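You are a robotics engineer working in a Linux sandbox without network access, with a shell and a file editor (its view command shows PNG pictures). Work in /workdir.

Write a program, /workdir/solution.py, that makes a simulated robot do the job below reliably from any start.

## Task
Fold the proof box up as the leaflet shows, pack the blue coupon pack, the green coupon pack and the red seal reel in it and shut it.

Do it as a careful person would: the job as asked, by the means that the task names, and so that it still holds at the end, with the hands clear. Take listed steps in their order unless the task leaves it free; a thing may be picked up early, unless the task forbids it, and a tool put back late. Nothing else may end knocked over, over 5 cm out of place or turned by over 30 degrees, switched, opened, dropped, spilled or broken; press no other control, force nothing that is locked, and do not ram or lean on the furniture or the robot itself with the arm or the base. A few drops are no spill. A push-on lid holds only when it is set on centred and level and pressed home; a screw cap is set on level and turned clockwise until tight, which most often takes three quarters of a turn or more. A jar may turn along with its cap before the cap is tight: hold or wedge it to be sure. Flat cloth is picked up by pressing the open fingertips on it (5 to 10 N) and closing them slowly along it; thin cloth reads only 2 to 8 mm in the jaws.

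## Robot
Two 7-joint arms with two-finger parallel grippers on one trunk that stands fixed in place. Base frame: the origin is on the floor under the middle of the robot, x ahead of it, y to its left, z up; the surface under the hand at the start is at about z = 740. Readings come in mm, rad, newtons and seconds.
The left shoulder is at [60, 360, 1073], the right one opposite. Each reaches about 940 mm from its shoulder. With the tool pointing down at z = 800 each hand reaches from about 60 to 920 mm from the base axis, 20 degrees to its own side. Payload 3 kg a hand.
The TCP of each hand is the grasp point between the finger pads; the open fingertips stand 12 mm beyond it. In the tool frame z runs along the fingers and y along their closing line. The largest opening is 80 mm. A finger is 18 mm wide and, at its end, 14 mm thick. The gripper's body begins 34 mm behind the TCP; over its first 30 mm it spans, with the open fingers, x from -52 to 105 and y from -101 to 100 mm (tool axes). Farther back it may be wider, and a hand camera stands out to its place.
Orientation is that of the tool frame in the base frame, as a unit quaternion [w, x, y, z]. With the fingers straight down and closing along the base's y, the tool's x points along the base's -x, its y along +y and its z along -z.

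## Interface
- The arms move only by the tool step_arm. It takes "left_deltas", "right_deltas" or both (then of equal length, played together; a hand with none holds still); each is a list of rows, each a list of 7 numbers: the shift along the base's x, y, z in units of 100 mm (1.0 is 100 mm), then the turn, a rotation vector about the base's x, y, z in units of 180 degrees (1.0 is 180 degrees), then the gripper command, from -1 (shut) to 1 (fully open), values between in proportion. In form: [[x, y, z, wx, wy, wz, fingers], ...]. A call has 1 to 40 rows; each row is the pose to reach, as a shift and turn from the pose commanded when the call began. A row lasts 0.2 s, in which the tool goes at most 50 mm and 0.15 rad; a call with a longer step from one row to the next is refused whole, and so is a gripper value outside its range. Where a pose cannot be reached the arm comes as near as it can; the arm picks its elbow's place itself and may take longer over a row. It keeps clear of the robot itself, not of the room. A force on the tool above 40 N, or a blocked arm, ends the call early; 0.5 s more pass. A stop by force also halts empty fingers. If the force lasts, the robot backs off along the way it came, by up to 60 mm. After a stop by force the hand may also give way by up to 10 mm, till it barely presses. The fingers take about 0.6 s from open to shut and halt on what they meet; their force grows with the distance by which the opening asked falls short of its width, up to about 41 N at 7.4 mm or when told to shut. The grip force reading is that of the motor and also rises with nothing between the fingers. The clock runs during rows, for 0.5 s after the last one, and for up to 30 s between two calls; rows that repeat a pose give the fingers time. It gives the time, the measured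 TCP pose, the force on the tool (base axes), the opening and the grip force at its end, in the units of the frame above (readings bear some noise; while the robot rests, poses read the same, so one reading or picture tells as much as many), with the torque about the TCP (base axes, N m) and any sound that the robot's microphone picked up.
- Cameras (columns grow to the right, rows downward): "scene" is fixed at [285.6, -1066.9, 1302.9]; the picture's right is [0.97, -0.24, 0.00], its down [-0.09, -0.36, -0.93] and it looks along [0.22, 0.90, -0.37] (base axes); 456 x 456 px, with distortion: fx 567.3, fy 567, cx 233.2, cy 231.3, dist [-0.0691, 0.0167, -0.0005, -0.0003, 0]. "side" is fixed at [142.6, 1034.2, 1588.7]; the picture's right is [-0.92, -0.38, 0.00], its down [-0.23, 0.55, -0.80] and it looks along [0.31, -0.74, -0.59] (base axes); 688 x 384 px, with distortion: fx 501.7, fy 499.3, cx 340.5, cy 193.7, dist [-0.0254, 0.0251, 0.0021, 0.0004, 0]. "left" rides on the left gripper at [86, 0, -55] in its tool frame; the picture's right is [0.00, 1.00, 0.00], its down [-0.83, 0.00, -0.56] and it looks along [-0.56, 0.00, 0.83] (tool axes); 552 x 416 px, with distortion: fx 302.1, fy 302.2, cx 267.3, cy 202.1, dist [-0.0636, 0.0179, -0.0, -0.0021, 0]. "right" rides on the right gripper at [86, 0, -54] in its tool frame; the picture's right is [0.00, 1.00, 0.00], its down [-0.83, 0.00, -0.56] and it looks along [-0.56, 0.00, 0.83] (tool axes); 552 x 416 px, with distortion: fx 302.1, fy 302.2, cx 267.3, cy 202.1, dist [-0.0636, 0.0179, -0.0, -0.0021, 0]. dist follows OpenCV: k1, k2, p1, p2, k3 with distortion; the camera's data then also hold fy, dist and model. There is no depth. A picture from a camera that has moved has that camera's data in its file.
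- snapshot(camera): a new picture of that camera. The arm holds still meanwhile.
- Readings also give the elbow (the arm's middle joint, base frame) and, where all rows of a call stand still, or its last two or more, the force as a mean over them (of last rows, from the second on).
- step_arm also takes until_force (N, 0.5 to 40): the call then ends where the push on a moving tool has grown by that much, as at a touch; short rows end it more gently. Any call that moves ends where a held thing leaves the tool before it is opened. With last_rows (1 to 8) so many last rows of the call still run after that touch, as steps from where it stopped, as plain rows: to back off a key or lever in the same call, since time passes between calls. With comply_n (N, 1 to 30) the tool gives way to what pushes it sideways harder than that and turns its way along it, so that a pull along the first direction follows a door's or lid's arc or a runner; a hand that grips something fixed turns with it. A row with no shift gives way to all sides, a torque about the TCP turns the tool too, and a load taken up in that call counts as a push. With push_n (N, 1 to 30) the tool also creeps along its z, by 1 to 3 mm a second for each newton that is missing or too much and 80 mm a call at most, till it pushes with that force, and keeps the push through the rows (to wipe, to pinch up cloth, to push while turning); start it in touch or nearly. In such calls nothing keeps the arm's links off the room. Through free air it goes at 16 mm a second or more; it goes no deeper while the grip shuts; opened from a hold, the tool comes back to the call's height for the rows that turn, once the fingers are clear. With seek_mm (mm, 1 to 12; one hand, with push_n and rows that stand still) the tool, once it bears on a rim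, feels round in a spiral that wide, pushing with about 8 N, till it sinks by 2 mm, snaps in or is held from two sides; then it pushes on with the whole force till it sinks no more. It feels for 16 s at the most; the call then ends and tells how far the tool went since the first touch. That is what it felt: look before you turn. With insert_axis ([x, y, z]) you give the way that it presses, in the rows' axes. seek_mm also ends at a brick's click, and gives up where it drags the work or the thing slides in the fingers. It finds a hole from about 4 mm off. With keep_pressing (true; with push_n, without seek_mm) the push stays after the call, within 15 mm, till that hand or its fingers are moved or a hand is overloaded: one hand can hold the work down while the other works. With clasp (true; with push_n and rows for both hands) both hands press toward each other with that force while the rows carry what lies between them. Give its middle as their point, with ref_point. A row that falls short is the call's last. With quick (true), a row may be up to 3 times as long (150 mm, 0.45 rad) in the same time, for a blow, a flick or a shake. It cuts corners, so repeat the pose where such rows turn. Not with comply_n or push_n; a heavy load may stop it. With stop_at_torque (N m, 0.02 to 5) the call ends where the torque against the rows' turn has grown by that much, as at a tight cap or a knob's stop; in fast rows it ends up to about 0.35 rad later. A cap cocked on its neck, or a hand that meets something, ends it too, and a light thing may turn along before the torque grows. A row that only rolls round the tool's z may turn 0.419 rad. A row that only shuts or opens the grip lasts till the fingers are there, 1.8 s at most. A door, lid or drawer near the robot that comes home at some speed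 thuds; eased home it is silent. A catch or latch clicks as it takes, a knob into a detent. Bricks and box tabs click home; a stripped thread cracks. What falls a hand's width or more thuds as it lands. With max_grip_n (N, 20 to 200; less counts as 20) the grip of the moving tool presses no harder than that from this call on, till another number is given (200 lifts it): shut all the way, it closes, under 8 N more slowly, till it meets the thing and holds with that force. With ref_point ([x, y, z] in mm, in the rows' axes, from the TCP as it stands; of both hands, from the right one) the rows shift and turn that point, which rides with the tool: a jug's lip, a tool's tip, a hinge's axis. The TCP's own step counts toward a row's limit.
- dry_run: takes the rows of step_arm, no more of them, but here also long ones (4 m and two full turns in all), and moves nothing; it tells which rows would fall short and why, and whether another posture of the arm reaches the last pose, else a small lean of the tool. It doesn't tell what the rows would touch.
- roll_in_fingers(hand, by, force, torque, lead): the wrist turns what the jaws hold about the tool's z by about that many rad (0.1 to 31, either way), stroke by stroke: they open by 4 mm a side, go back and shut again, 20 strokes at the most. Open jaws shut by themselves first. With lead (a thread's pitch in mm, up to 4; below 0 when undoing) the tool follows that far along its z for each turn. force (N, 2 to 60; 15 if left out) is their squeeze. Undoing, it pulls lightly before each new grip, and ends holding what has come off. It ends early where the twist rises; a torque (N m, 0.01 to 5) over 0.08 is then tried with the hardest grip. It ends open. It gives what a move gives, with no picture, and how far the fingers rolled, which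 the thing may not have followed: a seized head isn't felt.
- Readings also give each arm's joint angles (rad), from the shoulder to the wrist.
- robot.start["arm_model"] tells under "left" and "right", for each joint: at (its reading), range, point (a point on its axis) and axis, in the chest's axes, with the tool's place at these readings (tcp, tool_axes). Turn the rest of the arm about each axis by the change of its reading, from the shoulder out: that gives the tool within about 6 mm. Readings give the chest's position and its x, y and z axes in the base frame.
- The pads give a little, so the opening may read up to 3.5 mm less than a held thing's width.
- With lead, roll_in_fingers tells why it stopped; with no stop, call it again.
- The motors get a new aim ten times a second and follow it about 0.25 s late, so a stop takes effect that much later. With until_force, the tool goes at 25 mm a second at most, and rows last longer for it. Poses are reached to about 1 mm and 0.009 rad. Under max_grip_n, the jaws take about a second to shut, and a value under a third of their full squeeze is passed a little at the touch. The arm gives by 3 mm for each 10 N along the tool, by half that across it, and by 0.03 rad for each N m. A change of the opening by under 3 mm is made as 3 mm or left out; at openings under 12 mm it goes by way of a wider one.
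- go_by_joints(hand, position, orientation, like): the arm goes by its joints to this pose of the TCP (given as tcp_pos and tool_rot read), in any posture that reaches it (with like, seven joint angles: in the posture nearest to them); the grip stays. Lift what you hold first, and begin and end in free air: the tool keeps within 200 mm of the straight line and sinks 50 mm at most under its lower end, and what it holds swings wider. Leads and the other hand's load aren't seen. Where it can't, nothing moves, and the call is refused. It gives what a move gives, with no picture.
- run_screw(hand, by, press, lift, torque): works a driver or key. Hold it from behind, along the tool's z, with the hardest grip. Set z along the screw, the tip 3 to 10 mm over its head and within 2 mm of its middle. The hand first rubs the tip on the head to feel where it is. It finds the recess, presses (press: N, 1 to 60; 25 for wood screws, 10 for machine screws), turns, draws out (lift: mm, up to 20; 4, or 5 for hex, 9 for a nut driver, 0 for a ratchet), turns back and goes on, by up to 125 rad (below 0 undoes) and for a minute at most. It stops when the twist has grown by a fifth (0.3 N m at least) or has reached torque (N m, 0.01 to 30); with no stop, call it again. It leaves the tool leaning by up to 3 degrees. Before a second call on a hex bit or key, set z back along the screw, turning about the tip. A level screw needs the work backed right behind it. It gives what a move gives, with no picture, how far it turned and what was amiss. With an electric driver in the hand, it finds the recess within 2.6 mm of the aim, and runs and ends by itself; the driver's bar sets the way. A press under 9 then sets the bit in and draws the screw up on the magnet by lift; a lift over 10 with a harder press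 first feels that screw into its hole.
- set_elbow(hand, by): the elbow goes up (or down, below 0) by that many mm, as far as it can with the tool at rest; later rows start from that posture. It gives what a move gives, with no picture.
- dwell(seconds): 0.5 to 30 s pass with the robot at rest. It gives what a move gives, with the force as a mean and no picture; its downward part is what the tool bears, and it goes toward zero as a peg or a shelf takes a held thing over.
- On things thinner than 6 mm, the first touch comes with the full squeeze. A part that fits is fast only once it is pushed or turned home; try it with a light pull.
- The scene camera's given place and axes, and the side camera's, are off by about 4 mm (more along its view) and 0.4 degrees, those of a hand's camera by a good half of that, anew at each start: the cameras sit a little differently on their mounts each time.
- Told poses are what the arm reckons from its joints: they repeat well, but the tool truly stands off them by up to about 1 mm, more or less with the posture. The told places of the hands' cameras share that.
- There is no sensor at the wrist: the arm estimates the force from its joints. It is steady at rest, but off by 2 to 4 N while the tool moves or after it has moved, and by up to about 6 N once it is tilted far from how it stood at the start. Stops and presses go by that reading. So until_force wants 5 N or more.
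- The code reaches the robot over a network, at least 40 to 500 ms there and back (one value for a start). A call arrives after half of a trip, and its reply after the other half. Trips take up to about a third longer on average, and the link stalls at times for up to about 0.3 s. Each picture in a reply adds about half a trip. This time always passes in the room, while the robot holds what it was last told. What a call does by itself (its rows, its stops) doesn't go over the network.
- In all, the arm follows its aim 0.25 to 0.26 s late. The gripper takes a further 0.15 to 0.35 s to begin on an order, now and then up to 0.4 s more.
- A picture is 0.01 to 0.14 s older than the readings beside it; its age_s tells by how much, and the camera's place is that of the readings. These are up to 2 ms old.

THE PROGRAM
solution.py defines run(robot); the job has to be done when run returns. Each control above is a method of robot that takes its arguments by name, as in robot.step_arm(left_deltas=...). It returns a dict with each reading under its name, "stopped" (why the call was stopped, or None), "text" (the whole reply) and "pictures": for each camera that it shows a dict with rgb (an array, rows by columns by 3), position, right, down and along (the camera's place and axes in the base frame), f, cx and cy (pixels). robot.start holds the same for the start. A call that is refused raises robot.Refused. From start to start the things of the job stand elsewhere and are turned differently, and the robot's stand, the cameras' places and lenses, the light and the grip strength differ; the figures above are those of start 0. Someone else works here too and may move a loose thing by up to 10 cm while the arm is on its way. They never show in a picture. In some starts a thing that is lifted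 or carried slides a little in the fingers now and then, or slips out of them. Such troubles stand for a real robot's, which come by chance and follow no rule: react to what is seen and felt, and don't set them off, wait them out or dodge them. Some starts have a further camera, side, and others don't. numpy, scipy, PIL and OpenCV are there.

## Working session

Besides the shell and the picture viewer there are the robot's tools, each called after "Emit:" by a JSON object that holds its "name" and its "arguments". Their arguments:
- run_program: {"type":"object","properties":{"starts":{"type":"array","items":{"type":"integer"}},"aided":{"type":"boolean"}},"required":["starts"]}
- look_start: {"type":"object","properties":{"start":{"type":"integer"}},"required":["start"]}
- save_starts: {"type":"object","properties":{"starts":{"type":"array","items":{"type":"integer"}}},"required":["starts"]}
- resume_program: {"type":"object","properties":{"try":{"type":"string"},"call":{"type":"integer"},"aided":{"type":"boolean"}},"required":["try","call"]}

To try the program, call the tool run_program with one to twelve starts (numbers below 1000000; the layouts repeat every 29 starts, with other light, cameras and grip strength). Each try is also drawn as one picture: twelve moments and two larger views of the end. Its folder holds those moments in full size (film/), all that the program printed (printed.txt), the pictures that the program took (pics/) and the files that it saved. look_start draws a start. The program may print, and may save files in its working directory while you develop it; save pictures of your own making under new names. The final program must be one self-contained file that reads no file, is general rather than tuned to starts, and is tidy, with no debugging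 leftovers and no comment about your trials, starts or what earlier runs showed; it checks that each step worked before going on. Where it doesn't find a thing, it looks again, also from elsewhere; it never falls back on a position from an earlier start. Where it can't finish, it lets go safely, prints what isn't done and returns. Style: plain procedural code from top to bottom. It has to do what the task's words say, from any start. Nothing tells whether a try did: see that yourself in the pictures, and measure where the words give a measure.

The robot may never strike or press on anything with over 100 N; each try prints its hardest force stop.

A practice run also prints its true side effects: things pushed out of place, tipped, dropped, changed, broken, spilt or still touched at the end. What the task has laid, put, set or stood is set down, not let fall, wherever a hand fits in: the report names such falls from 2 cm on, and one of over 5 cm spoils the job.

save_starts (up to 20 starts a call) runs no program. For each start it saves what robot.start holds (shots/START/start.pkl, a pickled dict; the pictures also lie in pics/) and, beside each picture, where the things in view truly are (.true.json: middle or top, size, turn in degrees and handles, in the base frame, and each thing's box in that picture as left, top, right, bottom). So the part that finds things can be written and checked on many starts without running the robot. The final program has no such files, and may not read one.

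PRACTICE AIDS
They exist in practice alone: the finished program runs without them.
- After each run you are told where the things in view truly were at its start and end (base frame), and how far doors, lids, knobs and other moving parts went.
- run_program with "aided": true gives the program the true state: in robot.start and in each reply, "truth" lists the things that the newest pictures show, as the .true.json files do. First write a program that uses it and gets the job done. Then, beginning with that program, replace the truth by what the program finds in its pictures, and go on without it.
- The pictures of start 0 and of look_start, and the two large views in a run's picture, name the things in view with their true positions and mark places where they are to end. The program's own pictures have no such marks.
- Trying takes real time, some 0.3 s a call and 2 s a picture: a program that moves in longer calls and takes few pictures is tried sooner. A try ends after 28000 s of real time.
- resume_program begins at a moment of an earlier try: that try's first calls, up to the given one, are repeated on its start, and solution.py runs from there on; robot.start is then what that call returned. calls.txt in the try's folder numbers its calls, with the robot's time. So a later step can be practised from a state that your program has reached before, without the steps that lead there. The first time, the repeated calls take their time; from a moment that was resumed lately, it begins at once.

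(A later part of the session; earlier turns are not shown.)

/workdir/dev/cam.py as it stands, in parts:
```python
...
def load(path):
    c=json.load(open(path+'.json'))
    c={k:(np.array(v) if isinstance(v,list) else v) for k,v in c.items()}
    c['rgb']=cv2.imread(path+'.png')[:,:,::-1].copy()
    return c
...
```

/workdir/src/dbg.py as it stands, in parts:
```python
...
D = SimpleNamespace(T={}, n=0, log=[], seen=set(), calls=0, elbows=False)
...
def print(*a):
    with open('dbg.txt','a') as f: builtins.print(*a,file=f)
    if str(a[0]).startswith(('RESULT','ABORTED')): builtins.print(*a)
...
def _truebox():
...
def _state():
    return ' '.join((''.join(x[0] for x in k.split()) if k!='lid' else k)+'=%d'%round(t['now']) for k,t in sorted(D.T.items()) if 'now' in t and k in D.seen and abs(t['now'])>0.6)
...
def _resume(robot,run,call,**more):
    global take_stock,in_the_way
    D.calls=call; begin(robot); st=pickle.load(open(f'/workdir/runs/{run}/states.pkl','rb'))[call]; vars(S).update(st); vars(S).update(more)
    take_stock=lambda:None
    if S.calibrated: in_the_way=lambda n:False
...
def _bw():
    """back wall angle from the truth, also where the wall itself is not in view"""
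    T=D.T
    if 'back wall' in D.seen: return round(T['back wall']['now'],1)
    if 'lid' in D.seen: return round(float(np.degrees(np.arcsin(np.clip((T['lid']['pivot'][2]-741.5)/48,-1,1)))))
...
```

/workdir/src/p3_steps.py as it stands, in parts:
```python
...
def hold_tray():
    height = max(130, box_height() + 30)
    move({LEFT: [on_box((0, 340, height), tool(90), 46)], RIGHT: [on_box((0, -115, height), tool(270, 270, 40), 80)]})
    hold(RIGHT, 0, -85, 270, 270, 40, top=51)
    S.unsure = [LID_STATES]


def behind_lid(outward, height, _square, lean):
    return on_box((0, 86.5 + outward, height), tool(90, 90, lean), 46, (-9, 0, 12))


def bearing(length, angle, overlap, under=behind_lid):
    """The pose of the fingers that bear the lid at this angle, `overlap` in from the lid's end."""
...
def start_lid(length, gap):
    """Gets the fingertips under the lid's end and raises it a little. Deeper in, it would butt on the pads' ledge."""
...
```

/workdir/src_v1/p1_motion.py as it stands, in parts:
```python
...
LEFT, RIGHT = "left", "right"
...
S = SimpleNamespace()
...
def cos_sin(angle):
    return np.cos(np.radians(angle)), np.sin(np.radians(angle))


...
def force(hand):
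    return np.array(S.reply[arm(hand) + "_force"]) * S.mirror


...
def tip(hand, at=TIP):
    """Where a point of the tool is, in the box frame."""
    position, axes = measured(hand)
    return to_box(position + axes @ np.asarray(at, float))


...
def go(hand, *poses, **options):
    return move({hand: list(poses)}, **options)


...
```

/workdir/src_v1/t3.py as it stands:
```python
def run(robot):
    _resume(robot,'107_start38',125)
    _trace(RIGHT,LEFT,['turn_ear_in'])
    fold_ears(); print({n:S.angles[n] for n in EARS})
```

```bash
cd /workdir && python3 - <<'E'
import pickle
L=pickle.load(open('runs/117_start119/log.pkl','rb'))
for i,e in enumerate(L):
    if e['call']<330: continue
    T={t['name'].replace('proof box ',''):t for t in e['truth'] or []}
    g=lambda n: round(T[n]['now'],1) if n in T else None
    it={n[:4]:([round(c) for c in T[n]['centre']],T[n].get('tilt')) for n in T if n[:4] in('blue','gree','red ')}
    print(i,e['call'],e['cam'],e['who'][-30:],'lbe',g('left back ear'),'rbe',g('right back ear'),'ls',g('left side'),'rs',g('right side'),'bw',g('back wall'),it)
E
ls runs/117_start119/pics | tail -120 | grep png | tr '\n' ' '
```

```text
38 338 left fold_flap/locate/locate lbe None rbe None ls 89.4 rs 89.4 bw None {'blue': ([582, 476, 750], 0), 'gree': ([789, 371, 750], 0), 'red ': ([586, -397, 751], 0)}
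39 339 right fold_flap/locate/locate lbe None rbe None ls 89.4 rs 89.4 bw None {'blue': ([582, 476, 750], 0), 'gree': ([789, 371, 750], 0), 'red ': ([586, -397, 751], 0)}
40 341 left pack/locate/locate lbe None rbe None ls 89.4 rs 89.4 bw None {'blue': ([582, 476, 750], 0), 'gree': ([789, 371, 750], 0), 'red ': ([586, -397, 751], 0)}
41 342 right pack/locate/locate lbe None rbe None ls 89.4 rs 89.4 bw None {'blue': ([582, 476, 750], 0), 'gree': ([789, 371, 750], 0), 'red ': ([586, -397, 751], 0)}
42 345 left ck/sight_closely/sight_closely lbe None rbe None ls 89.4 rs None bw None {'blue': ([582, 476, 750], 0), 'gree': ([789, 371, 750], 0), 'red ': ([586, -397, 751], 0)}
43 347 left pick/propped_up/propped_up lbe None rbe None ls 89.4 rs None bw None {'blue': ([582, 476, 750], 0), 'gree': ([789, 371, 750], 0), 'red ': ([586, -397, 751], 0)}
44 359 left ck/sight_closely/sight_closely lbe 95.1 rbe 94.9 ls 89.4 rs 89.4 bw 2.8 {'blue': ([587, -84, 753], 0), 'gree': ([789, 371, 750], 0), 'red ': ([586, -397, 751], 0)}
45 363 left pack/locate/locate lbe None rbe None ls 89.4 rs 89.4 bw None {'blue': ([587, -84, 753], 0), 'gree': ([789, 371, 750], 0), 'red ': ([586, -397, 751], 0)}
46 364 right pack/locate/locate lbe None rbe None ls 89.4 rs 89.4 bw None {'blue': ([587, -84, 753], 0), 'gree': ([789, 371, 750], 0), 'red ': ([586, -397, 751], 0)}
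47 366 left pack/locate/locate lbe None rbe None ls 89.4 rs 89.4 bw None {'blue': ([587, -84, 753], 0), 'gree': ([789, 371, 750], 0), 'red ': ([586, -397, 751], 0)}
48 367 right pack/locate/locate lbe None rbe None ls 89.4 rs 89.4 bw None {'blue': ([587, -84, 753], 0), 'gree': ([789, 371, 750], 0), 'red ': ([586, -397, 751], 0)}
49 371 left ck/sight_closely/sight_closely lbe None rbe None ls 89.4 rs None bw None {'blue': ([587, -84, 753], 0), 'gree': ([789, 371, 750], 0), 'red ': ([586, -397, 751], 0)}
50 373 left pick/propped_up/propped_up lbe None rbe None ls 89.4 rs None bw None {'blue': ([587, -84, 753], 0), 'gree': ([789, 371, 750], 0), 'red ': ([586, -397, 751], 0)}
51 384 left persist/locate/locate lbe None rbe None ls 89.4 rs 89.4 bw None {'blue': ([587, -84, 753], 0), 'gree': ([788, 372, 750], 0), 'red ': ([586, -397, 751], 0)}
52 385 right persist/locate/locate lbe None rbe None ls 89.4 rs 89.4 bw None {'blue': ([587, -84, 753], 0), 'gree': ([788, 372, 750], 0), 'red ': ([586, -397, 751], 0)}
53 387 left pack/locate/locate lbe None rbe None ls 89.4 rs 89.4 bw None {'blue': ([587, -84, 753], 0), 'gree': ([788, 372, 750], 0), 'red ': ([586, -397, 751], 0)}
54 388 right pack/locate/locate lbe None rbe None ls 89.4 rs 89.4 bw None {'blue': ([587, -84, 753], 0), 'gree': ([788, 372, 750], 0), 'red ': ([586, -397, 751], 0)}
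55 391 left pick/find_item_anew/survey lbe None rbe None ls 89.4 rs None bw None {'blue': ([587, -84, 753], 0), 'gree': ([788, 372, 750], 0), 'red ': ([586, -397, 751], 0)}
56 392 right pick/find_item_anew/survey lbe None rbe None ls 89.4 rs None bw None {'blue': ([587, -84, 753], 0), 'gree': ([788, 372, 750], 0), 'red ': ([586, -397, 751], 0)}
57 394 left pick/find_item_anew/survey lbe None rbe None ls 89.4 rs 89.4 bw None {'blue': ([587, -84, 753], 0), 'gree': ([788, 372, 750], 0), 'red ': ([586, -397, 751], 0)}
58 395 right pick/find_item_anew/survey lbe None rbe None ls 89.4 rs 89.4 bw None {'blue': ([587, -84, 753], 0), 'gree': ([788, 372, 750], 0), 'red ': ([586, -397, 751], 0)}
59 397 left pick/find_item_anew/survey lbe 95.1 rbe None ls 89.4 rs 89.4 bw None {'blue': ([587, -84, 753], 0), 'gree': ([788, 372, 750], 0), 'red ': ([586, -397, 751], 0)}
60 398 right pick/find_item_anew/survey lbe 95.1 rbe None ls 89.4 rs 89.4 bw None {'blue': ([587, -84, 753], 0), 'gree': ([788, 372, 750], 0), 'red ': ([586, -397, 751], 0)}
61 402 left ck/sight_closely/sight_closely lbe None rbe None ls 89.4 rs None bw 2.8 {'blue': ([587, -84, 753], 0), 'gree': ([788, 372, 750], 0), 'red ': ([586, -397, 751], 0)}
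62 404 left pick/propped_up/propped_up lbe None rbe 94.9 ls 89.4 rs None bw None {'blue': ([587, -84, 753], 0), 'gree': ([788, 372, 750], 0), 'red ': ([586, -397, 751], 0)}
63 416 left ck/sight_closely/sight_closely lbe 95.1 rbe 94.9 ls 89.4 rs 89.4 bw 2.8 {'blue': ([587, -83, 753], 0), 'gree': ([598, -150, 753], 0), 'red ': ([586, -397, 751], 0)}
64 421 left pack/locate/locate lbe None rbe None ls 89.4 rs 89.4 bw None {'blue': ([587, -83, 753], 0), 'gree': ([598, -150, 753], 0), 'red ': ([586, -397, 751], 0)}
65 422 right pack/locate/locate lbe None rbe None ls 89.4 rs 89.4 bw None {'blue': ([587, -83, 753], 0), 'gree': ([598, -150, 753], 0), 'red ': ([586, -397, 751], 0)}
66 424 left pack/locate/locate lbe None rbe None ls 89.4 rs 89.4 bw None {'blue': ([587, -83, 753], 0), 'gree': ([598, -150, 753], 0), 'red ': ([586, -397, 751], 0)}
67 425 right pack/locate/locate lbe None rbe None ls 89.4 rs 89.4 bw None {'blue': ([587, -83, 753], 0), 'gree': ([598, -150, 753], 0), 'red ': ([586, -397, 751], 0)}
68 428 right ck/sight_closely/sight_closely lbe 95.1 rbe 94.9 ls 89.4 rs 89.4 bw 2.8 {'blue': ([587, -83, 753], 0), 'gree': ([598, -150, 753], 0), 'red ': ([586, -397, 751], 0)}
69 430 right pick/propped_up/propped_up lbe 95.1 rbe 94.9 ls 89.4 rs 89.4 bw 2.8 {'blue': ([587, -83, 753], 0), 'gree': ([598, -150, 753], 0), 'red ': ([586, -397, 751], 0)}
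70 442 left persist/locate/locate lbe None rbe None ls 89.4 rs 89.4 bw None {'blue': ([587, -83, 753], 0), 'gree': ([598, -150, 753], 0), 'red ': ([546, -247, 751], 0)}
71 443 right persist/locate/locate lbe None rbe None ls 89.4 rs 89.4 bw None {'blue': ([587, -83, 753], 0), 'gree': ([598, -150, 753], 0), 'red ': ([546, -247, 751], 0)}
72 445 left pack/locate/locate lbe None rbe None ls 89.4 rs 89.4 bw None {'blue': ([587, -83, 753], 0), 'gree': ([598, -150, 753], 0), 'red ': ([546, -247, 751], 0)}
73 446 right pack/locate/locate lbe None rbe None ls 89.4 rs 89.4 bw None {'blue': ([587, -83, 753], 0), 'gree': ([598, -150, 753], 0), 'red ': ([546, -247, 751], 0)}
74 449 left pick/find_item_anew/survey lbe None rbe None ls 89.4 rs None bw None {'blue': ([587, -83, 753], 0), 'gree': ([598, -150, 753], 0), 'red ': ([546, -247, 751], 0)}
75 450 right pick/find_item_anew/survey lbe None rbe None ls 89.4 rs None bw None {'blue': ([587, -83, 753], 0), 'gree': ([598, -150, 753], 0), 'red ': ([546, -247, 751], 0)}
76 452 left pick/find_item_anew/survey lbe 95.1 rbe None ls 89.4 rs 89.4 bw None {'blue': ([587, -83, 753], 0), 'gree': ([598, -150, 753], 0), 'red ': ([546, -247, 751], 0)}
77 453 right pick/find_item_anew/survey lbe 95.1 rbe None ls 89.4 rs 89.4 bw None {'blue': ([587, -83, 753], 0), 'gree': ([598, -150, 753], 0), 'red ': ([546, -247, 751], 0)}
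78 455 left pick/find_item_anew/survey lbe 95.1 rbe None ls 89.4 rs 89.4 bw None {'blue': ([587, -83, 753], 0), 'gree': ([598, -150, 753], 0), 'red ': ([546, -247, 751], 0)}
79 456 right pick/find_item_anew/survey lbe 95.1 rbe None ls 89.4 rs 89.4 bw None {'blue': ([587, -83, 753], 0), 'gree': ([598, -150, 753], 0), 'red ': ([546, -247, 751], 0)}
80 459 right ck/sight_closely/sight_closely lbe 95.1 rbe 94.9 ls 89.4 rs 89.4 bw 2.8 {'blue': ([587, -83, 753], 0), 'gree': ([598, -150, 753], 0), 'red ': ([546, -247, 751], 0)}
81 461 right pick/propped_up/propped_up lbe 95.1 rbe 94.9 ls 89.4 rs 89.4 bw 2.8 {'blue': ([587, -83, 753], 0), 'gree': ([598, -150, 753], 0), 'red ': ([546, -247, 751], 0)}
82 481 left persist/locate/locate lbe None rbe None ls 89.4 rs 89.4 bw None {'blue': ([587, -81, 753], 0), 'gree': ([598, -148, 753], 0), 'red ': ([548, -281, 751], 0)}
83 482 right persist/locate/locate lbe None rbe None ls 89.4 rs 89.4 bw None {'blue': ([587, -81, 753], 0), 'gree': ([598, -148, 753], 0), 'red ': ([548, -281, 751], 0)}
84 484 left pack/locate/locate lbe None rbe None ls 89.4 rs 89.4 bw None {'blue': ([587, -81, 753], 0), 'gree': ([598, -148, 753], 0), 'red ': ([548, -281, 751], 0)}
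85 485 right pack/locate/locate lbe None rbe None ls 89.4 rs 89.4 bw None {'blue': ([587, -81, 753], 0), 'gree': ([598, -148, 753], 0), 'red ': ([548, -281, 751], 0)}
86 488 right ck/sight_closely/sight_closely lbe 95.1 rbe 94.9 ls 89.4 rs 89.4 bw 1.6 {'blue': ([587, -81, 753], 0), 'gree': ([598, -148, 753], 0), 'red ': ([548, -281, 751], 0)}
87 490 right pick/propped_up/propped_up lbe 95.1 rbe 94.9 ls 89.4 rs 89.4 bw 1.6 {'blue': ([587, -81, 753], 0), 'gree': ([598, -148, 753], 0), 'red ': ([548, -281, 751], 0)}
88 501 right ck/sight_closely/sight_closely lbe 95.1 rbe 94.9 ls 89.4 rs 89.4 bw 1.7 {'blue': ([587, -81, 753], 0), 'gree': ([598, -148, 753], 0), 'red ': ([517, -140, 754], 0)}
89 504 left pack/locate/locate lbe None rbe None ls 89.4 rs 89.4 bw None {'blue': ([587, -81, 753], 0), 'gree': ([598, -148, 753], 0), 'red ': ([517, -140, 754], 0)}
90 505 right pack/locate/locate lbe None rbe None ls 89.4 rs 89.4 bw None {'blue': ([587, -81, 753], 0), 'gree': ([598, -148, 753], 0), 'red ': ([517, -140, 754], 0)}
91 515 left /back_wall_seen/back_wall_seen lbe None rbe None ls 89.4 rs 89.4 bw 20.1 {'blue': ([587, -81, 753], 0), 'gree': ([598, -148, 753], 0), 'red ': ([518, -140, 754], 0)}
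92 516 right /back_wall_seen/back_wall_seen lbe None rbe None ls 89.4 rs 89.4 bw 20.1 {'blue': ([587, -81, 753], 0), 'gree': ([598, -148, 753], 0), 'red ': ([518, -140, 754], 0)}
93 526 left persist/locate/locate lbe None rbe 95.1 ls 89.5 rs 89.5 bw None {'blue': ([589, -116, 753], 0), 'gree': ([600, -183, 753], 0), 'red ': ([519, -175, 754], 0)}
94 527 right persist/locate/locate lbe None rbe 95.1 ls 89.5 rs 89.5 bw None {'blue': ([589, -116, 753], 0), 'gree': ([600, -183, 753], 0), 'red ': ([519, -175, 754], 0)}
95 537 left /back_wall_seen/back_wall_seen lbe None rbe None ls 89.5 rs 89.5 bw 29.2 {'blue': ([589, -116, 753], 0), 'gree': ([600, -183, 753], 0), 'red ': ([519, -175, 754], 0)}
96 538 right /back_wall_seen/back_wall_seen lbe 95.6 rbe None ls 89.5 rs None bw 29.2 {'blue': ([589, -116, 753], 0), 'gree': ([600, -183, 753], 0), 'red ': ([519, -175, 754], 0)}
97 548 left persist/locate/locate lbe None rbe 95.3 ls 89.5 rs 89.5 bw None {'blue': ([591, -143, 753], 0), 'gree': ([602, -210, 753], 0), 'red ': ([521, -202, 754], 0)}
98 549 right persist/locate/locate lbe None rbe 95.3 ls 89.5 rs 89.5 bw None {'blue': ([591, -143, 753], 0), 'gree': ([602, -210, 753], 0), 'red ': ([521, -202, 754], 0)}
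99 559 left /back_wall_seen/back_wall_seen lbe None rbe None ls 89.5 rs 89.5 bw 30.0 {'blue': ([591, -143, 753], 0), 'gree': ([602, -210, 753], 0), 'red ': ([522, -202, 754], 0)}
100 560 right /back_wall_seen/back_wall_seen lbe None rbe 95.3 ls 89.5 rs None bw 30.0 {'blue': ([591, -144, 753], 0), 'gree': ([603, -210, 753], 0), 'red ': ([522, -202, 754], 0)}
101 570 left persist/locate/locate lbe None rbe None ls 89.6 rs 89.6 bw None {'blue': ([594, -171, 753], 0), 'gree': ([604, -237, 753], 0), 'red ': ([523, -229, 754], 0)}
102 571 right persist/locate/locate lbe None rbe None ls 89.6 rs 89.6 bw None {'blue': ([594, -171, 753], 0), 'gree': ([604, -237, 753], 0), 'red ': ([523, -229, 754], 0)}
421_left.png 423_left.png 428_scene.png 434_left.png 435_right.png 437_left.png 438_right.png 441_left.png 442_right.png 444_left.png 445_right.png 447_left.png 448_right.png 452_left.png 455_left.png 467_left.png 472_left.png 473_right.png 475_left.png 477_right.png 480_right.png 482_right.png 488_scene.png 494_left.png 495_right.png 497_left.png 498_right.png 501_left.png 502_right.png 504_left.png 505_right.png 507_left.png 508_right.png 511_right.png 513_right.png 526_scene.png 534_left.png 535_right.png 537_left.png 538_right.png 541_right.png 543_right.png 555_right.png 558_left.png 559_right.png 569_left.png 570_right.png 573_scene.png 580_left.png 581_right.png 591_left.png 592_right.png 595_scene.png 602_left.png 603_right.png 613_left.png 614_right.png 617_scene.png 624_left.png 625_right.png 
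```

```bash
cd /workdir && python3 dev/m.py 3 1.0 117_119:c555,c558,c559,c569,c570,c573
```

```text
(912, 1656, 3) 6
```

View /workdir/dev/a.png

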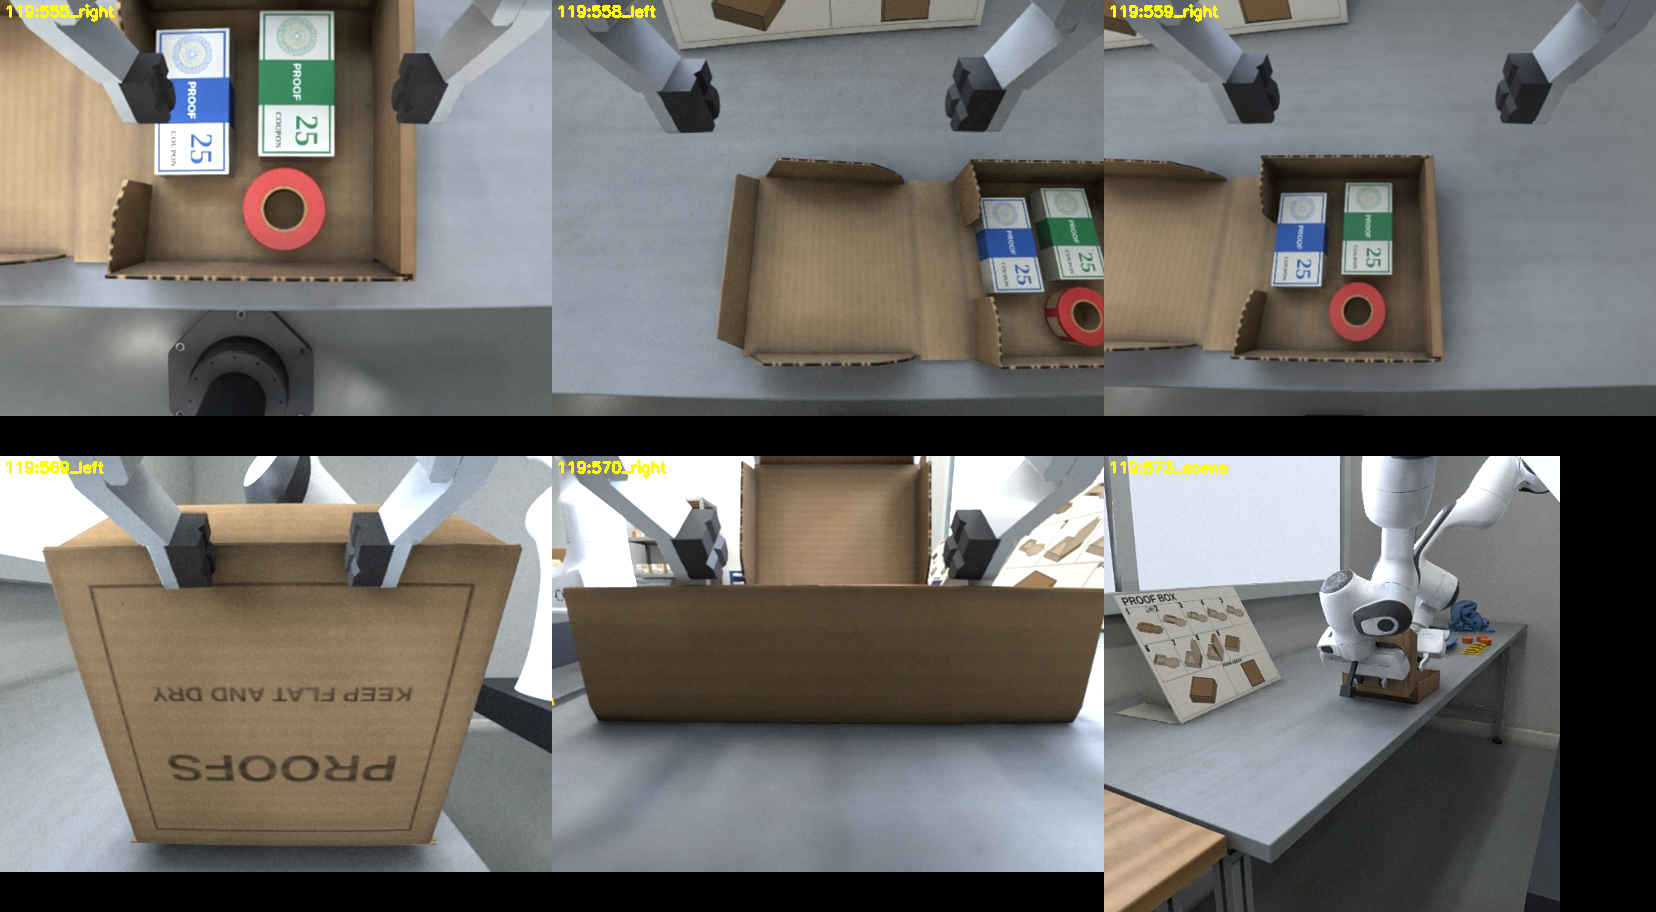

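```bash
cd /workdir && sed -n '205,250p;503,520p' runs/117_start119/calls.txt | cut -c1-200; cat src/t3.py; cat build.sh; grep -h back_wall_seen runs/11[07]_*/dbg.txt runs/10[567]_*/dbg.txt | awk '{print $3,$5}' | sort -n | uniq -c | head -60
```

```text
205 423.0 s step_arm
206 424.6 s step_arm
207 428.1 s step_arm
208 428.6 s snapshot
209 429.3 s snapshot
210 433.2 s step_arm
211 434.8 s step_arm
212 436.1 s step_arm
213 438.1 s step_arm
214 439.7 s step_arm
215 441.5 s step_arm
216 442.8 s step_arm
217 444.7 s step_arm
218 445.9 s step_arm
219 447.4 s step_arm
220 449.4 s step_arm
221 450.6 s step_arm
222 451.8 s step_arm
223 452.9 s step_arm
224 454.3 s step_arm
225 455.7 s step_arm
226 457.1 s step_arm
227 458.6 s step_arm
228 460.3 s step_arm
229 463.5 s step_arm
230 466.7 s step_arm
231 467.1 s snapshot
232 467.8 s snapshot
233 472.6 s step_arm
234 477.0 s step_arm
235 480.9 s dwell
236 483.9 s step_arm
237 487.2 s step_arm
238 492.6 s step_arm
239 495.6 s step_arm
240 500.6 s dwell
241 502.1 s step_arm
242 503.9 s step_arm
243 505.4 s step_arm
244 509.1 s step_arm
245 511.2 s go_by_joints
246 511.6 s snapshot
247 512.3 s snapshot
248 515.9 s step_arm
249 517.4 s step_arm
250 518.8 s step_arm
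503 1001.0 s step_arm
504 1001.4 s snapshot
505 1002.1 s snapshot
506 1006.7 s step_arm
507 1008.3 s step_arm
508 1009.8 s step_arm
509 1011.5 s step_arm
510 1013.1 s step_arm
511 1015.2 s step_arm
512 1017.4 s step_arm
513 1020.2 s step_arm
514 1023.0 s step_arm
515 1023.4 s snapshot
516 1024.1 s snapshot
517 1028.3 s step_arm
518 1032.5 s step_arm
519 1032.9 s snapshot
520 1034.9 s step_arm
def run(robot):
    _resume(robot,'110_start83',373)
    for a in ((0,-50,180),(56,220,90),(62,0,90),(-58,200,90),(-116,220,90)):
        if not _drop("blue coupon pack",*a,tries=6): return
    for a in ((-60,-50,180),(0,-88,180),(0,-120,180)):
        if not _drop("red seal reel",*a,tries=6): return
#!/bin/sh
cd /workdir
if [ "$1" = final ]; then cat src/p1_motion.py src/p2_vision.py src/p3_steps.py src/p4_run.py > solution.py
else cat src/p1_motion.py src/p2_vision.py src/p3_steps.py src/p4_run.py src/dbg.py src/$1.py > solution.py; fi
python3 -m py_compile solution.py; python3 -m pyflakes solution.py 2>/dev/null | grep -v 'redefinition\|multiple' | head
      4 15 4
      1 15 5
      1 20 20.1
      1 25 23
      1 30 29
      1 30 29.2
      1 30 30.0
      1 30 31
      1 35 31
      1 35 35
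      1 45 41
      1 45 46
      2 50 46
      3 50 48
      5 50 50
      5 50 51
      2 50 53
      5 55 50
     25 55 51
     32 55 53
      1 55 53.0
      6 55 55
      1 55 58
      1 60 51
      2 60 53
      1 60 55
      1 60 58
      2 60 60
      1 75 76
      1 80 76
      1 80 81.2
     38 80 82
      1 85 81.4
     25 85 82
     29 85 90
```

```bash
cd /workdir && for d in runs/105_* runs/106_* runs/107_* runs/110_* runs/117_*; do echo -n "$d: "; grep -h back_wall_seen $d/dbg.txt | awk '{printf "%s/%s ", $5,$6}'; grep -h 'fold_ears' $d/dbg.txt | tail -1 | sed 's/.*TRUE//' | tr '\n' ' '; grep -h RESULT $d/dbg.txt; done
```

```text
runs/105_start0: 55/20.3 90/19.0 53/16.1 82/22.2  lbe=88 lfe=84 rbe=89 rfe=83 RESULT None
runs/105_start1: 50/22.5 82/21.2 53/16.8 82/22.7  lfe=84 rbe=88 rfe=84 RESULT None
runs/105_start19: 50/24.4 90/23.4 53/16.7 82/23.6  lfe=82 rbe=88 rfe=83 RESULT None
runs/105_start2: 51/26.9 82/26.1 51/15.9 82/21.6  lbe=89 lfe=84 rbe=88 rfe=84 RESULT None
runs/105_start20: 50/20.8 90/19.0 53/16.1 82/22.1  lfe=82 rbe=88 rfe=83 RESULT None
runs/105_start26: 41/37.2 76/38.6 50/19.6 76/26.7  lbe=87 lfe=84 rbe=87 rfe=84 RESULT None
runs/105_start27: 60/14.3 90/12.8 51/15.4 82/21.1  lbe=89 lfe=82 rbe=87 rfe=84 RESULT None
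runs/105_start4: 46/29.2 82/28.9 51/16.4 82/23.1  lfe=83 rbe=88 rfe=84 RESULT None
runs/105_start5: 55/28.7 90/28.4 51/17.5 82/23.9  lbe=89 lfe=82 rbe=90 rfe=83 RESULT None
runs/105_start6: 50/28.1 90/27.1 51/16.5 82/22.6  lfe=83 rbe=88 rfe=82 RESULT None
runs/105_start8: 50/26.5 82/25.8 51/17.1 82/22.5  lfe=84 rbe=89 rfe=83 RESULT None
runs/105_start9: 58/21.0 81.4/19.7 51/16.3 82/23.0  lbe=89 lfe=82 rbe=85 rfe=84 RESULT None
runs/106_start32: 46/26.5 82/25.7 53/16.5 82/22.1  lfe=84 rbe=88 rfe=83 RESULT None
runs/106_start39: 50/24.0 82/22.9 53/15.9 82/21.4  lbe=88 lfe=83 rbe=89 rfe=84 RESULT None
runs/106_start40: 35/45.5 23/53.7 31/44.9 31/43.6  lfe=81 rbe=87 rfe=82 RESULT the lid is not shut
runs/106_start41: 51/27.9 90/27.5 51/16.8 82/22.4  lfe=83 rbe=88 rfe=84 RESULT None
runs/106_start43: 48/23.5 82/21.6 53/16.2 82/22.5  lfe=82 rbe=88 rfe=82 RESULT None
runs/106_start44: 51/25.7 82/24.9 53/16.0 82/21.6  lbe=88 lfe=84 rbe=88 rfe=83 RESULT None
runs/106_start46: RESULT the far side is not up; the box is not folded, packed or shut
runs/106_start50: 53/20.3 90/19.0 53/16.2 82/22.4  lbe=87 lfe=82 rbe=88 rfe=81 RESULT None
runs/106_start51: 58/16.1 90/14.7 51/16.5 82/21.8  lfe=83 rbe=88 rfe=83 RESULT None
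runs/106_start52: 48/23.0 82/21.6 53/16.5 82/22.6  lfe=82 rbe=89 rfe=82 RESULT None
runs/106_start53: 51/24.7 90/23.8 51/16.6 82/22.3  lfe=83 rbe=88 rfe=83 RESULT None
runs/106_start57: 51/21.1 82/19.5 53/16.6 82/22.4  rbe=88 rs=85 RESULT None
runs/107_start38: 4/69.7 5/67.7 4/71.3 4/74.0 4/74.9  rbe=48 RESULT the lid is not shut
runs/107_start40: 51/27.1 90/26.2 51/16.4 82/22.1  lbe=94 lfe=83 rbe=93 rfe=83 RESULT None
runs/107_start46: 51/22.7 82/21.3 53/16.8 82/22.1  lbe=95 lfe=82 rbe=91 rfe=83 RESULT None
runs/107_start55: 51/21.2 90/19.9 53/16.4 82/22.7  lbe=95 lfe=84 rbe=93 rfe=84 RESULT None
runs/110_start38: 55/23.1 90/21.8 53/16.4 82/22.5  lfe=81 rbe=96 rfe=82 RESULT None
runs/110_start61: 60/15.6 90/14.0 53/15.8 82/21.3  lbe=94 lfe=85 rbe=91 rfe=85 RESULT None
runs/110_start65: 53/16.5 82/14.8 53/16.0 82/21.1  lbe=94 lfe=83 rbe=94 rfe=84 RESULT None
runs/110_start68: 53/26.5 90/25.3 51/16.3 82/22.2  lbe=95 lfe=83 rbe=92 rfe=84 RESULT None
runs/110_start69: 53/23.6 90/22.6 51/16.2 82/21.6  lbe=95 lfe=83 rbe=95 rfe=83 RESULT None
runs/110_start71: 50/22.6 82/21.3 53/15.9 82/22.1  lbe=96 lfe=82 rbe=94 rfe=82 RESULT None
runs/110_start73: 55/26.5 90/25.3 53.0/16.0 81.2/21.9  lbe=95 lfe=84 rbe=95 rfe=82 RESULT None
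runs/110_start74: 51/19.4 82/17.9 53/15.8 82/21.0  lbe=92 lfe=84 rbe=92 rfe=84 RESULT None
runs/110_start76: 50/30.1 90/29.6 51/17.0 82/22.5  lbe=95 lfe=83 rbe=94 rfe=82 RESULT None
runs/110_start78: 53/22.4 90/21.1 53/16.6 82/22.4  lbe=94 lfe=83 rbe=94 rfe=83 RESULT None
runs/110_start83: 53/19.7 82/18.2 51/15.9 82/21.5  lbe=94 lfe=85 rbe=94 rfe=83 RESULT None
runs/110_start85: 53/26.3 90/25.5 51/16.5 82/22.7  lbe=96 lfe=83 rbe=95 rfe=83 RESULT None
runs/117_start116: 55/25.9 90/24.9 51/15.8 82/21.4  lbe=96 lfe=83 rbe=93 rfe=84 RESULT None
runs/117_start117: 48/24.0 82/22.6 53/15.8 82/22.0  lbe=96 lfe=82 rbe=95 rfe=82 RESULT None
runs/117_start118: 53/21.1 90/19.8 51/16.5 82/21.9  lbe=95 lfe=83 rbe=94 rfe=83 RESULT None
runs/117_start119: 29/54.3 20.1/56.4 29.2/45.6 30.0/44.4  lbe=96 lfe=84 rbe=96 rfe=84 RESULT the lid is not shut
runs/117_start120: 55/23.5 90/22.5 51/16.4 82/22.2  lfe=84 rbe=96 rfe=84 RESULT None
runs/117_start121: 50/24.8 90/23.1 53/16.0 82/21.6  lfe=81 rbe=95 rfe=83 RESULT None
runs/117_start122: 53/26.2 90/25.4 53/15.9 82/21.4  lbe=95 lfe=83 rbe=95 rfe=83 RESULT None
runs/117_start123: 51/24.7 90/23.4 53/15.9 82/21.5  lbe=96 lfe=82 rbe=93 rfe=84 RESULT None
runs/117_start124: 55/16.0 90/14.4 53/16.0 82/21.4  lbe=92 lfe=82 rbe=91 rfe=84 RESULT None
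runs/117_start125: 46/24.2 82/22.7 53/16.0 82/21.4  lfe=82 rbe=94 rfe=82 RESULT None
runs/117_start126: 51/24.8 90/23.8 53/16.3 82/22.6  lbe=94 lfe=82 rbe=95 rfe=83 RESULT None
runs/117_start127: 53/23.8 90/22.8 51/16.2 82/21.5  lbe=95 lfe=82 rbe=95 rfe=83 RESULT None
```

```bash
cd /workdir && cat > src/t3.py <<'E'
def run(robot):
    _resume(robot,'117_start119',209)
    def rep(tag):
        S.robot.snapshot(camera='scene'); S.robot.snapshot(camera='side')
        print(tag,D.calls,'bw',_bw(),_state(),'tilt',D.T.get('proof box',{}).get('tilt'),'L',tip(LEFT,(-9,0,12))[1:],force(LEFT),'R',tip(RIGHT,(-9,0,12))[1:],force(RIGHT),_truebox())
    hold_tray(); rep('held')
    start_lid(202,7); rep('started')
    for angle in (35,40,45,50,60,70):
        go(LEFT, bearing(202, angle, np.interp(angle, [45, 70], [12, 20])), step=20); rep(f'a{angle}')
    for n,t in D.T.items():
        if 'now' in t: print(n,{k:v for k,v in t.items() if k not in('name','box')})
E
./build.sh t3
```

```text
(no output)
```

Emit:
{"name": "resume_program", "arguments": {"try": "runs/117_start119", "call": 209, "aided": true}}

```text
start 119: the program ran to its end; ended at 485 s after 43 calls; force stops 0; side effects: proof box roll is still touched; proof box flap is still touched; picture: runs/118_start119/film.png
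truly, at the start (base frame, mm): proof box middle [687.0, -70.0, 741.0], turned 11.0 degrees; blue coupon pack middle [582.0, 476.0, 750.0], turned 107.0 degrees; proof box inside top [686.0, -69.0, 743.0], turned 11.0 degrees; green coupon pack middle [789.0, 371.0, 750.0], turned 68.0 degrees; red seal reel middle [589.0, -322.0, 751.0], turned 131.0 degrees; proof box lid flap middle [627.0, 241.0, 741.0], turned to 0.0 degrees (shut 90.0, open 0.0); proof box left lid wing middle [542.0, 125.0, 741.0], turned to 0.0 degrees (shut 90.0, open 0.0); proof box left front ear middle [595.0, -202.0, 741.0], turned to -0.0 degrees (shut 90.0, open 0.0); proof box lid middle [646.0, 142.0, 741.0], turned to 0.0 degrees (shut 90.0, open 0.0); proof box wall top middle [713.0, -206.0, 741.0], turned to -0.0 degrees (shut 90.0, open 0.0); proof box front wall middle [708.0, -179.0, 741.0], turned to -0.0 degrees (shut 90.0, open 0.0); proof box inner wall middle [718.0, -232.0, 741.0], turned to 0.0 degrees (shut 90.0, open 0.0); proof box left side middle [573.0, -92.0, 741.0], turned to 0.0 degrees (shut 90.0, open 0.0); proof box left back ear middle [553.0, 16.0, 741.0], turned to 0.0 degrees (shut 90.0, open 0.0); proof box right lid wing middle [749.0, 165.0, 741.0], turned to 0.0 degrees (shut 90.0, open 0.0); proof box right front ear middle [821.0, -159.0, 741.0], turned to -0.0 degrees (shut 90.0, open 0.0)
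truly, at the end (base frame, mm): proof box middle [569.0, -122.0, 745.0], turned 0.0 degrees; blue coupon pack middle [582.0, 476.0, 750.0], turned 107.0 degrees; green coupon pack middle [789.0, 371.0, 750.0], turned 68.0 degrees; red seal reel middle [586.0, -397.0, 751.0], turned 131.0 degrees; proof box lid flap middle [571.0, 64.0, 955.0], turned to 1.6 degrees (shut 90.0, open 0.0); proof box wall top middle [568.0, -206.0, 790.0], turned to 88.2 degrees (shut 90.0, open 0.0); proof box inner wall middle [568.0, -202.0, 766.0], turned to 91.0 degrees (shut 90.0, open 0.0); proof box front wall middle [568.0, -209.0, 766.0], turned to 90.5 degrees (shut 90.0, open 0.0); proof box right front ear middle [631.0, -206.0, 766.0], turned to 90.4 degrees (shut 90.0, open 0.0); proof box lid middle [570.0, 26.0, 861.0], turned to 16.1 degrees (shut 90.0, open 0.0); proof box left side middle [477.0, -122.0, 769.0], turned to 89.2 degrees (shut 90.0, open 0.0); proof box right side middle [661.0, -124.0, 769.0], turned to 89.2 degrees (shut 90.0, open 0.0); proof box left lid wing middle [465.0, 28.0, 864.0], turned to 0.2 degrees (shut 90.0, open 0.0); proof box right lid wing middle [676.0, 26.0, 864.0], turned to 0.1 degrees (shut 90.0, open 0.0); proof box left back ear middle [505.0, -42.0, 772.0], turned to 95.3 degrees (shut 90.0, open 0.0); proof box right back ear middle [635.0, -43.0, 772.0], turned to 95.0 degrees (shut 90.0, open 0.0)
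truly, parts that move: proof box lid flap turns from 90 (shut) to 0 (open) degrees: 0 at the start, 0 to 2.5 on the way, 1.6 at the end; proof box left lid wing turns from 90 (shut) to 0 (open) degrees: 0 at the start, 0 to 0.2 on the way, 0.2 at the end; proof box left front ear turns from 90 (shut) to 0 (open) degrees: -0 at the start, -23.4 to 147.2 on the way, 89.6 at the end; proof box lid turns from 90 (shut) to 0 (open) degrees: 0 at the start, -0.2 to 16.3 on the way, 16.1 at the end; proof box wall top turns from 90 (shut) to 0 (open) degrees: -0 at the start, -0 to 97.7 on the way, 88.2 at the end; proof box front wall turns from 90 (shut) to 0 (open) degrees: -0 at the start, -0 to 90.9 on the way, 90.5 at the end; proof box inner wall turns from 90 (shut) to 0 (open) degrees: 0 at the start, 0 to 108.5 on the way, 91 at the end; proof box left side turns from 90 (shut) to 0 (open) degrees: 0 at the start, 0 to 144.5 on the way, 89.2 at the end
```

```bash
cd /workdir && cut -c1-420 runs/118_start119/dbg.txt
```

```text
held 216 bw -0.2 fw=89 iw=91 lbe=95 ls=89 rbe=95 rfe=90 rs=89 wt=88 tilt 0 L [330.8 130.3] [-0.3  0.8  0.3] R [-72.   62.3] [-6.   2.  21.7] [ 566.6 -120.7   -0.5]
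started 234 bw 21 fw=90 iw=91 lbe=95 ls=89 lid=13 lf=2 rfe=90 rs=89 wt=88 tilt 2 L [299.6 107.4] [ 1.4  1.7 -1.4] R [-74.   62.3] [-2.  -1.1 22. ] [ 568.2 -122.6   -0.5]
a35 237 bw 24 fw=90 iw=91 lbe=95 ls=89 lid=15 lf=2 rfe=90 rs=89 wt=88 tilt 1 L [289.4 125. ] [1.1 3.5 1.1] R [-73.9  62.3] [-0.4  0.1 21.3] [ 568.4 -122.4   -0.3]
a40 240 bw 27 fw=90 iw=91 lbe=95 ls=89 lid=16 lf=2 rfe=90 rs=89 wt=88 tilt 1 L [277.2 142. ] [2.5 2.  1.2] R [-73.3  62.3] [ 0.3  1.4 20.5] [ 568.4 -122.4   -0.3]
a45 243 bw 34 fw=90 iw=91 lbe=95 ls=89 lid=16 lf=2 rfe=90 rs=89 wt=88 tilt 1 L [263.6 158.3] [-0.7  2.6 -0.9] R [-73.5  62.2] [-1.2  0.9 22.1] [ 568.4 -122.4   -0.3]
a50 246 bw 43 fw=90 iw=91 lbe=95 ls=89 lid=16 lf=2 rfe=90 rs=89 wt=88 tilt 2 L [248.7 170.5] [1.3 1.3 0.7] R [-74.6  62.2] [-0.5 -1.3 21.2] [ 568.6 -122.4   -0.3]
a60 249 bw 53 fw=90 iw=91 lbe=95 ls=89 lid=16 lf=2 rfe=90 rs=89 wt=88 tilt 2 L [217.5 191.8] [-0.6  1.9 -1. ] R [-74.4  62.1] [ 0.1 -0.6 21.4] [ 568.7 -122.1   -0.6]
a70 252 bw 68 fw=90 iw=91 lbe=95 ls=89 lid=16 lf=2 rfe=90 rs=89 wt=88 tilt 2 L [182.4 207.4] [-0.7  2.8  0.1] R [-74.1  62.2] [ 0.9  0.5 21.4] [ 569.3 -122.1   -0.7]
wall top {'centre': [568.0, -206.0, 790.0], 'moves': 'turns', 'axis': [-1.0, 0.01, 0.0], 'pivot': [568.0, -210.0, 789.0], 'now': 88.2, 'shut_open': [90.0, 0.0]}
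inner wall {'centre': [568.0, -202.0, 766.0], 'handles': [[568.0, -201.0, 750.0]], 'moves': 'turns', 'axis': [-1.0, 0.01, 0.0], 'pivot': [568.0, -203.0, 790.0], 'now': 91.0, 'shut_open': [90.0, 0.0]}
front wall {'centre': [568.0, -209.0, 766.0], 'moves': 'turns', 'axis': [-1.0, 0.01, 0.0], 'pivot': [568.0, -209.0, 741.0], 'now': 90.5, 'shut_open': [90.0, 0.0]}
right front ear {'centre': [631.0, -206.0, 766.0], 'handles': [[608.0, -206.0, 762.0]], 'moves': 'turns', 'axis': [-0.01, 0.04, -1.0], 'pivot': [660.0, -207.0, 766.0], 'now': 90.4, 'shut_open': [90.0, 0.0]}
left front ear {'centre': [503.0, -204.0, 766.0], 'handles': [[526.0, -204.0, 757.0]], 'moves': 'turns', 'axis': [-0.02, 0.0, 1.0], 'pivot': [474.0, -203.0, 766.0], 'now': 89.6, 'shut_open': [90.0, 0.0]}
right side {'centre': [661.0, -124.0, 769.0], 'moves': 'turns', 'axis': [-0.01, -1.0, -0.04], 'pivot': [661.0, -123.0, 745.0], 'now': 89.2, 'shut_open': [90.0, 0.0]}
lid {'centre': [570.0, 26.0, 861.0], 'moves': 'turns', 'axis': [1.0, -0.01, 0.0], 'pivot': [570.0, -6.0, 786.0], 'now': 16.1, 'shut_open': [90.0, 0.0]}
left side {'centre': [477.0, -122.0, 769.0], 'moves': 'turns', 'axis': [0.01, 1.0, 0.04], 'pivot': [478.0, -121.0, 745.0], 'now': 89.2, 'shut_open': [90.0, 0.0]}
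right back ear {'centre': [632.0, -41.0, 766.0], 'handles': [[612.0, -42.0, 762.0]], 'moves': 'turns', 'axis': [0.02, 0.0, 1.0], 'pivot': [659.0, -38.0, 766.0], 'now': 95.1, 'shut_open': [90.0, 0.0]}
right lid wing {'centre': [676.0, 26.0, 864.0], 'handles': [[689.0, 30.0, 874.0]], 'moves': 'turns', 'axis': [0.0, -0.38, -0.92], 'pivot': [657.0, 25.0, 861.0], 'now': 0.1, 'shut_open': [90.0, 0.0]}
lid flap {'centre': [571.0, 64.0, 955.0], 'handles': [[571.0, 68.0, 966.0]], 'moves': 'turns', 'axis': [1.0, -0.01, 0.0], 'pivot': [571.0, 57.0, 936.0], 'now': 1.6, 'shut_open': [90.0, 0.0]}
left lid wing {'centre': [465.0, 28.0, 864.0], 'handles': [[451.0, 32.0, 874.0]], 'moves': 'turns', 'axis': [0.0, 0.38, 0.92], 'pivot': [483.0, 26.0, 861.0], 'now': 0.2, 'shut_open': [90.0, 0.0]}
left back ear {'centre': [505.0, -42.0, 772.0], 'handles': [[525.0, -43.0, 763.0]], 'moves': 'turns', 'axis': [0.01, 0.04, -1.0], 'pivot': [478.0, -39.0, 773.0], 'now': 95.3, 'shut_open': [90.0, 0.0]}
back wall {'centre': [568.0, -10.0, 742.0], 'moves': 'turns', 'axis': [1.0, -0.01, 0.0], 'pivot': [567.0, -34.0, 742.0], 'now': -0.2, 'shut_open': [90.0, 0.0]}
```

```bash
cd /workdir && cat > src/t3.py <<'E'
def run(robot):
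    _resume(robot,'117_start119',209)
    def rep(tag):
        S.robot.snapshot(camera='scene'); S.robot.snapshot(camera='side')
        print(tag,D.calls,'bw',_bw(),_state(),'tilt',D.T.get('proof box',{}).get('tilt'),'L',tip(LEFT,(-9,0,12))[1:],force(LEFT),'R',tip(RIGHT,(-9,0,12))[1:],force(RIGHT),_truebox())
    hold_tray()
    start_lid(202,7)
    go(LEFT, *[bearing(202, angle, np.interp(angle, [45, 70], [12, 20])) for angle in (40, 50, 60, 70, 70)], step=20); rep('a70')
    go(LEFT, behind_lid(43, 202 - 34, 1, 45), behind_lid(43, 80, 1, 45), behind_lid(46, 35, 1, 35), step=12); rep('behind')
    for p in [behind_lid(*np.multiply(cos_sin(angle), 48) + (1.5, 18.5), 1, 35) for angle in range(20, 71, 10)]+[behind_lid(10, 44, 1, 35), behind_lid(1, 43, 1, 35)]:
        go(LEFT,p,step=6); rep('push')
E
./build.sh t3; grep -n "" runs/117_start119/printed.txt | head; ls runs/117_start119/film
```

```text
1:RESULT the lid is not shut
00_0s.png
01_40s.png
02_91s.png
03_130s.png
04_191s.png
05_312s.png
06_433s.png
07_669s.png
08_777s.png
09_884s.png
10_1033s.png
11_1140s.png
```

Emit:
{"name": "resume_program", "arguments": {"try": "runs/117_start119", "call": 209, "aided": true}}

```text
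start 119: the program ran to its end; ended at 498 s after 51 calls; force stops 0; side effects: proof box roll is still touched; proof box lid is still touched; picture: runs/119_start119/film.png
truly, at the start (base frame, mm): proof box middle [687.0, -70.0, 741.0], turned 11.0 degrees; blue coupon pack middle [582.0, 476.0, 750.0], turned 107.0 degrees; proof box inside top [686.0, -69.0, 743.0], turned 11.0 degrees; green coupon pack middle [789.0, 371.0, 750.0], turned 68.0 degrees; red seal reel middle [589.0, -322.0, 751.0], turned 131.0 degrees; proof box lid flap middle [627.0, 241.0, 741.0], turned to 0.0 degrees (shut 90.0, open 0.0); proof box left lid wing middle [542.0, 125.0, 741.0], turned to 0.0 degrees (shut 90.0, open 0.0); proof box left front ear middle [595.0, -202.0, 741.0], turned to -0.0 degrees (shut 90.0, open 0.0); proof box lid middle [646.0, 142.0, 741.0], turned to 0.0 degrees (shut 90.0, open 0.0); proof box wall top middle [713.0, -206.0, 741.0], turned to -0.0 degrees (shut 90.0, open 0.0); proof box front wall middle [708.0, -179.0, 741.0], turned to -0.0 degrees (shut 90.0, open 0.0); proof box inner wall middle [718.0, -232.0, 741.0], turned to 0.0 degrees (shut 90.0, open 0.0); proof box left side middle [573.0, -92.0, 741.0], turned to 0.0 degrees (shut 90.0, open 0.0); proof box left back ear middle [553.0, 16.0, 741.0], turned to 0.0 degrees (shut 90.0, open 0.0); proof box right lid wing middle [749.0, 165.0, 741.0], turned to 0.0 degrees (shut 90.0, open 0.0); proof box right front ear middle [821.0, -159.0, 741.0], turned to -0.0 degrees (shut 90.0, open 0.0)
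truly, at the end (base frame, mm): proof box middle [570.0, -126.0, 741.0], turned -1.0 degrees; blue coupon pack middle [582.0, 476.0, 750.0], turned 107.0 degrees; proof box inside top [570.0, -124.0, 743.0], turned -1.0 degrees; green coupon pack middle [789.0, 371.0, 750.0], turned 68.0 degrees; proof box wall top middle [568.0, -208.0, 789.0], turned to 90.2 degrees (shut 90.0, open 0.0); proof box back wall middle [571.0, -21.0, 758.0], turned to 42.0 degrees (shut 90.0, open 0.0); proof box front wall middle [568.0, -212.0, 766.0], turned to 90.5 degrees (shut 90.0, open 0.0); proof box inner wall middle [568.0, -205.0, 766.0], turned to 89.0 degrees (shut 90.0, open 0.0); proof box lid flap middle [569.0, -170.0, 847.0], turned to 1.2 degrees (shut 90.0, open 0.0); proof box lid middle [570.0, -78.0, 807.0], turned to 114.1 degrees (shut 90.0, open 0.0); proof box right front ear middle [631.0, -210.0, 766.0], turned to 90.1 degrees (shut 90.0, open 0.0); proof box left back ear middle [506.0, -44.0, 766.0], turned to 95.2 degrees (shut 90.0, open 0.0); proof box right back ear middle [636.0, -46.0, 766.0], turned to 95.0 degrees (shut 90.0, open 0.0); proof box left lid wing middle [465.0, -79.0, 808.0], turned to 0.2 degrees (shut 90.0, open 0.0); proof box right lid wing middle [676.0, -83.0, 808.0], turned to 0.1 degrees (shut 90.0, open 0.0); proof box left side middle [478.0, -124.0, 766.0], turned to 89.3 degrees (shut 90.0, open 0.0)
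truly, parts that move: proof box lid flap turns from 90 (shut) to 0 (open) degrees: 0 at the start, 0 to 2.2 on the way, 1.2 at the end; proof box left lid wing turns from 90 (shut) to 0 (open) degrees: 0 at the start, 0 to 0.2 on the way, 0.2 at the end; proof box left front ear turns from 90 (shut) to 0 (open) degrees: -0 at the start, -0 to -0 on the way, -0 at the end; proof box lid turns from 90 (shut) to 0 (open) degrees: 0 at the start, 0 to 114.2 on the way, 114.1 at the end; proof box wall top turns from 90 (shut) to 0 (open) degrees: -0 at the start, -0 to 90.2 on the way, 90.2 at the end; proof box front wall turns from 90 (shut) to 0 (open) degrees: -0 at the start, -0 to 90.5 on the way, 90.5 at the end; proof box inner wall turns from 90 (shut) to 0 (open) degrees: 0 at the start, 0 to 91.3 on the way, 89 at the end; proof box left side turns from 90 (shut) to 0 (open) degrees: 0 at the start, 0 to 89.3 on the way, 89.3 at the end
```

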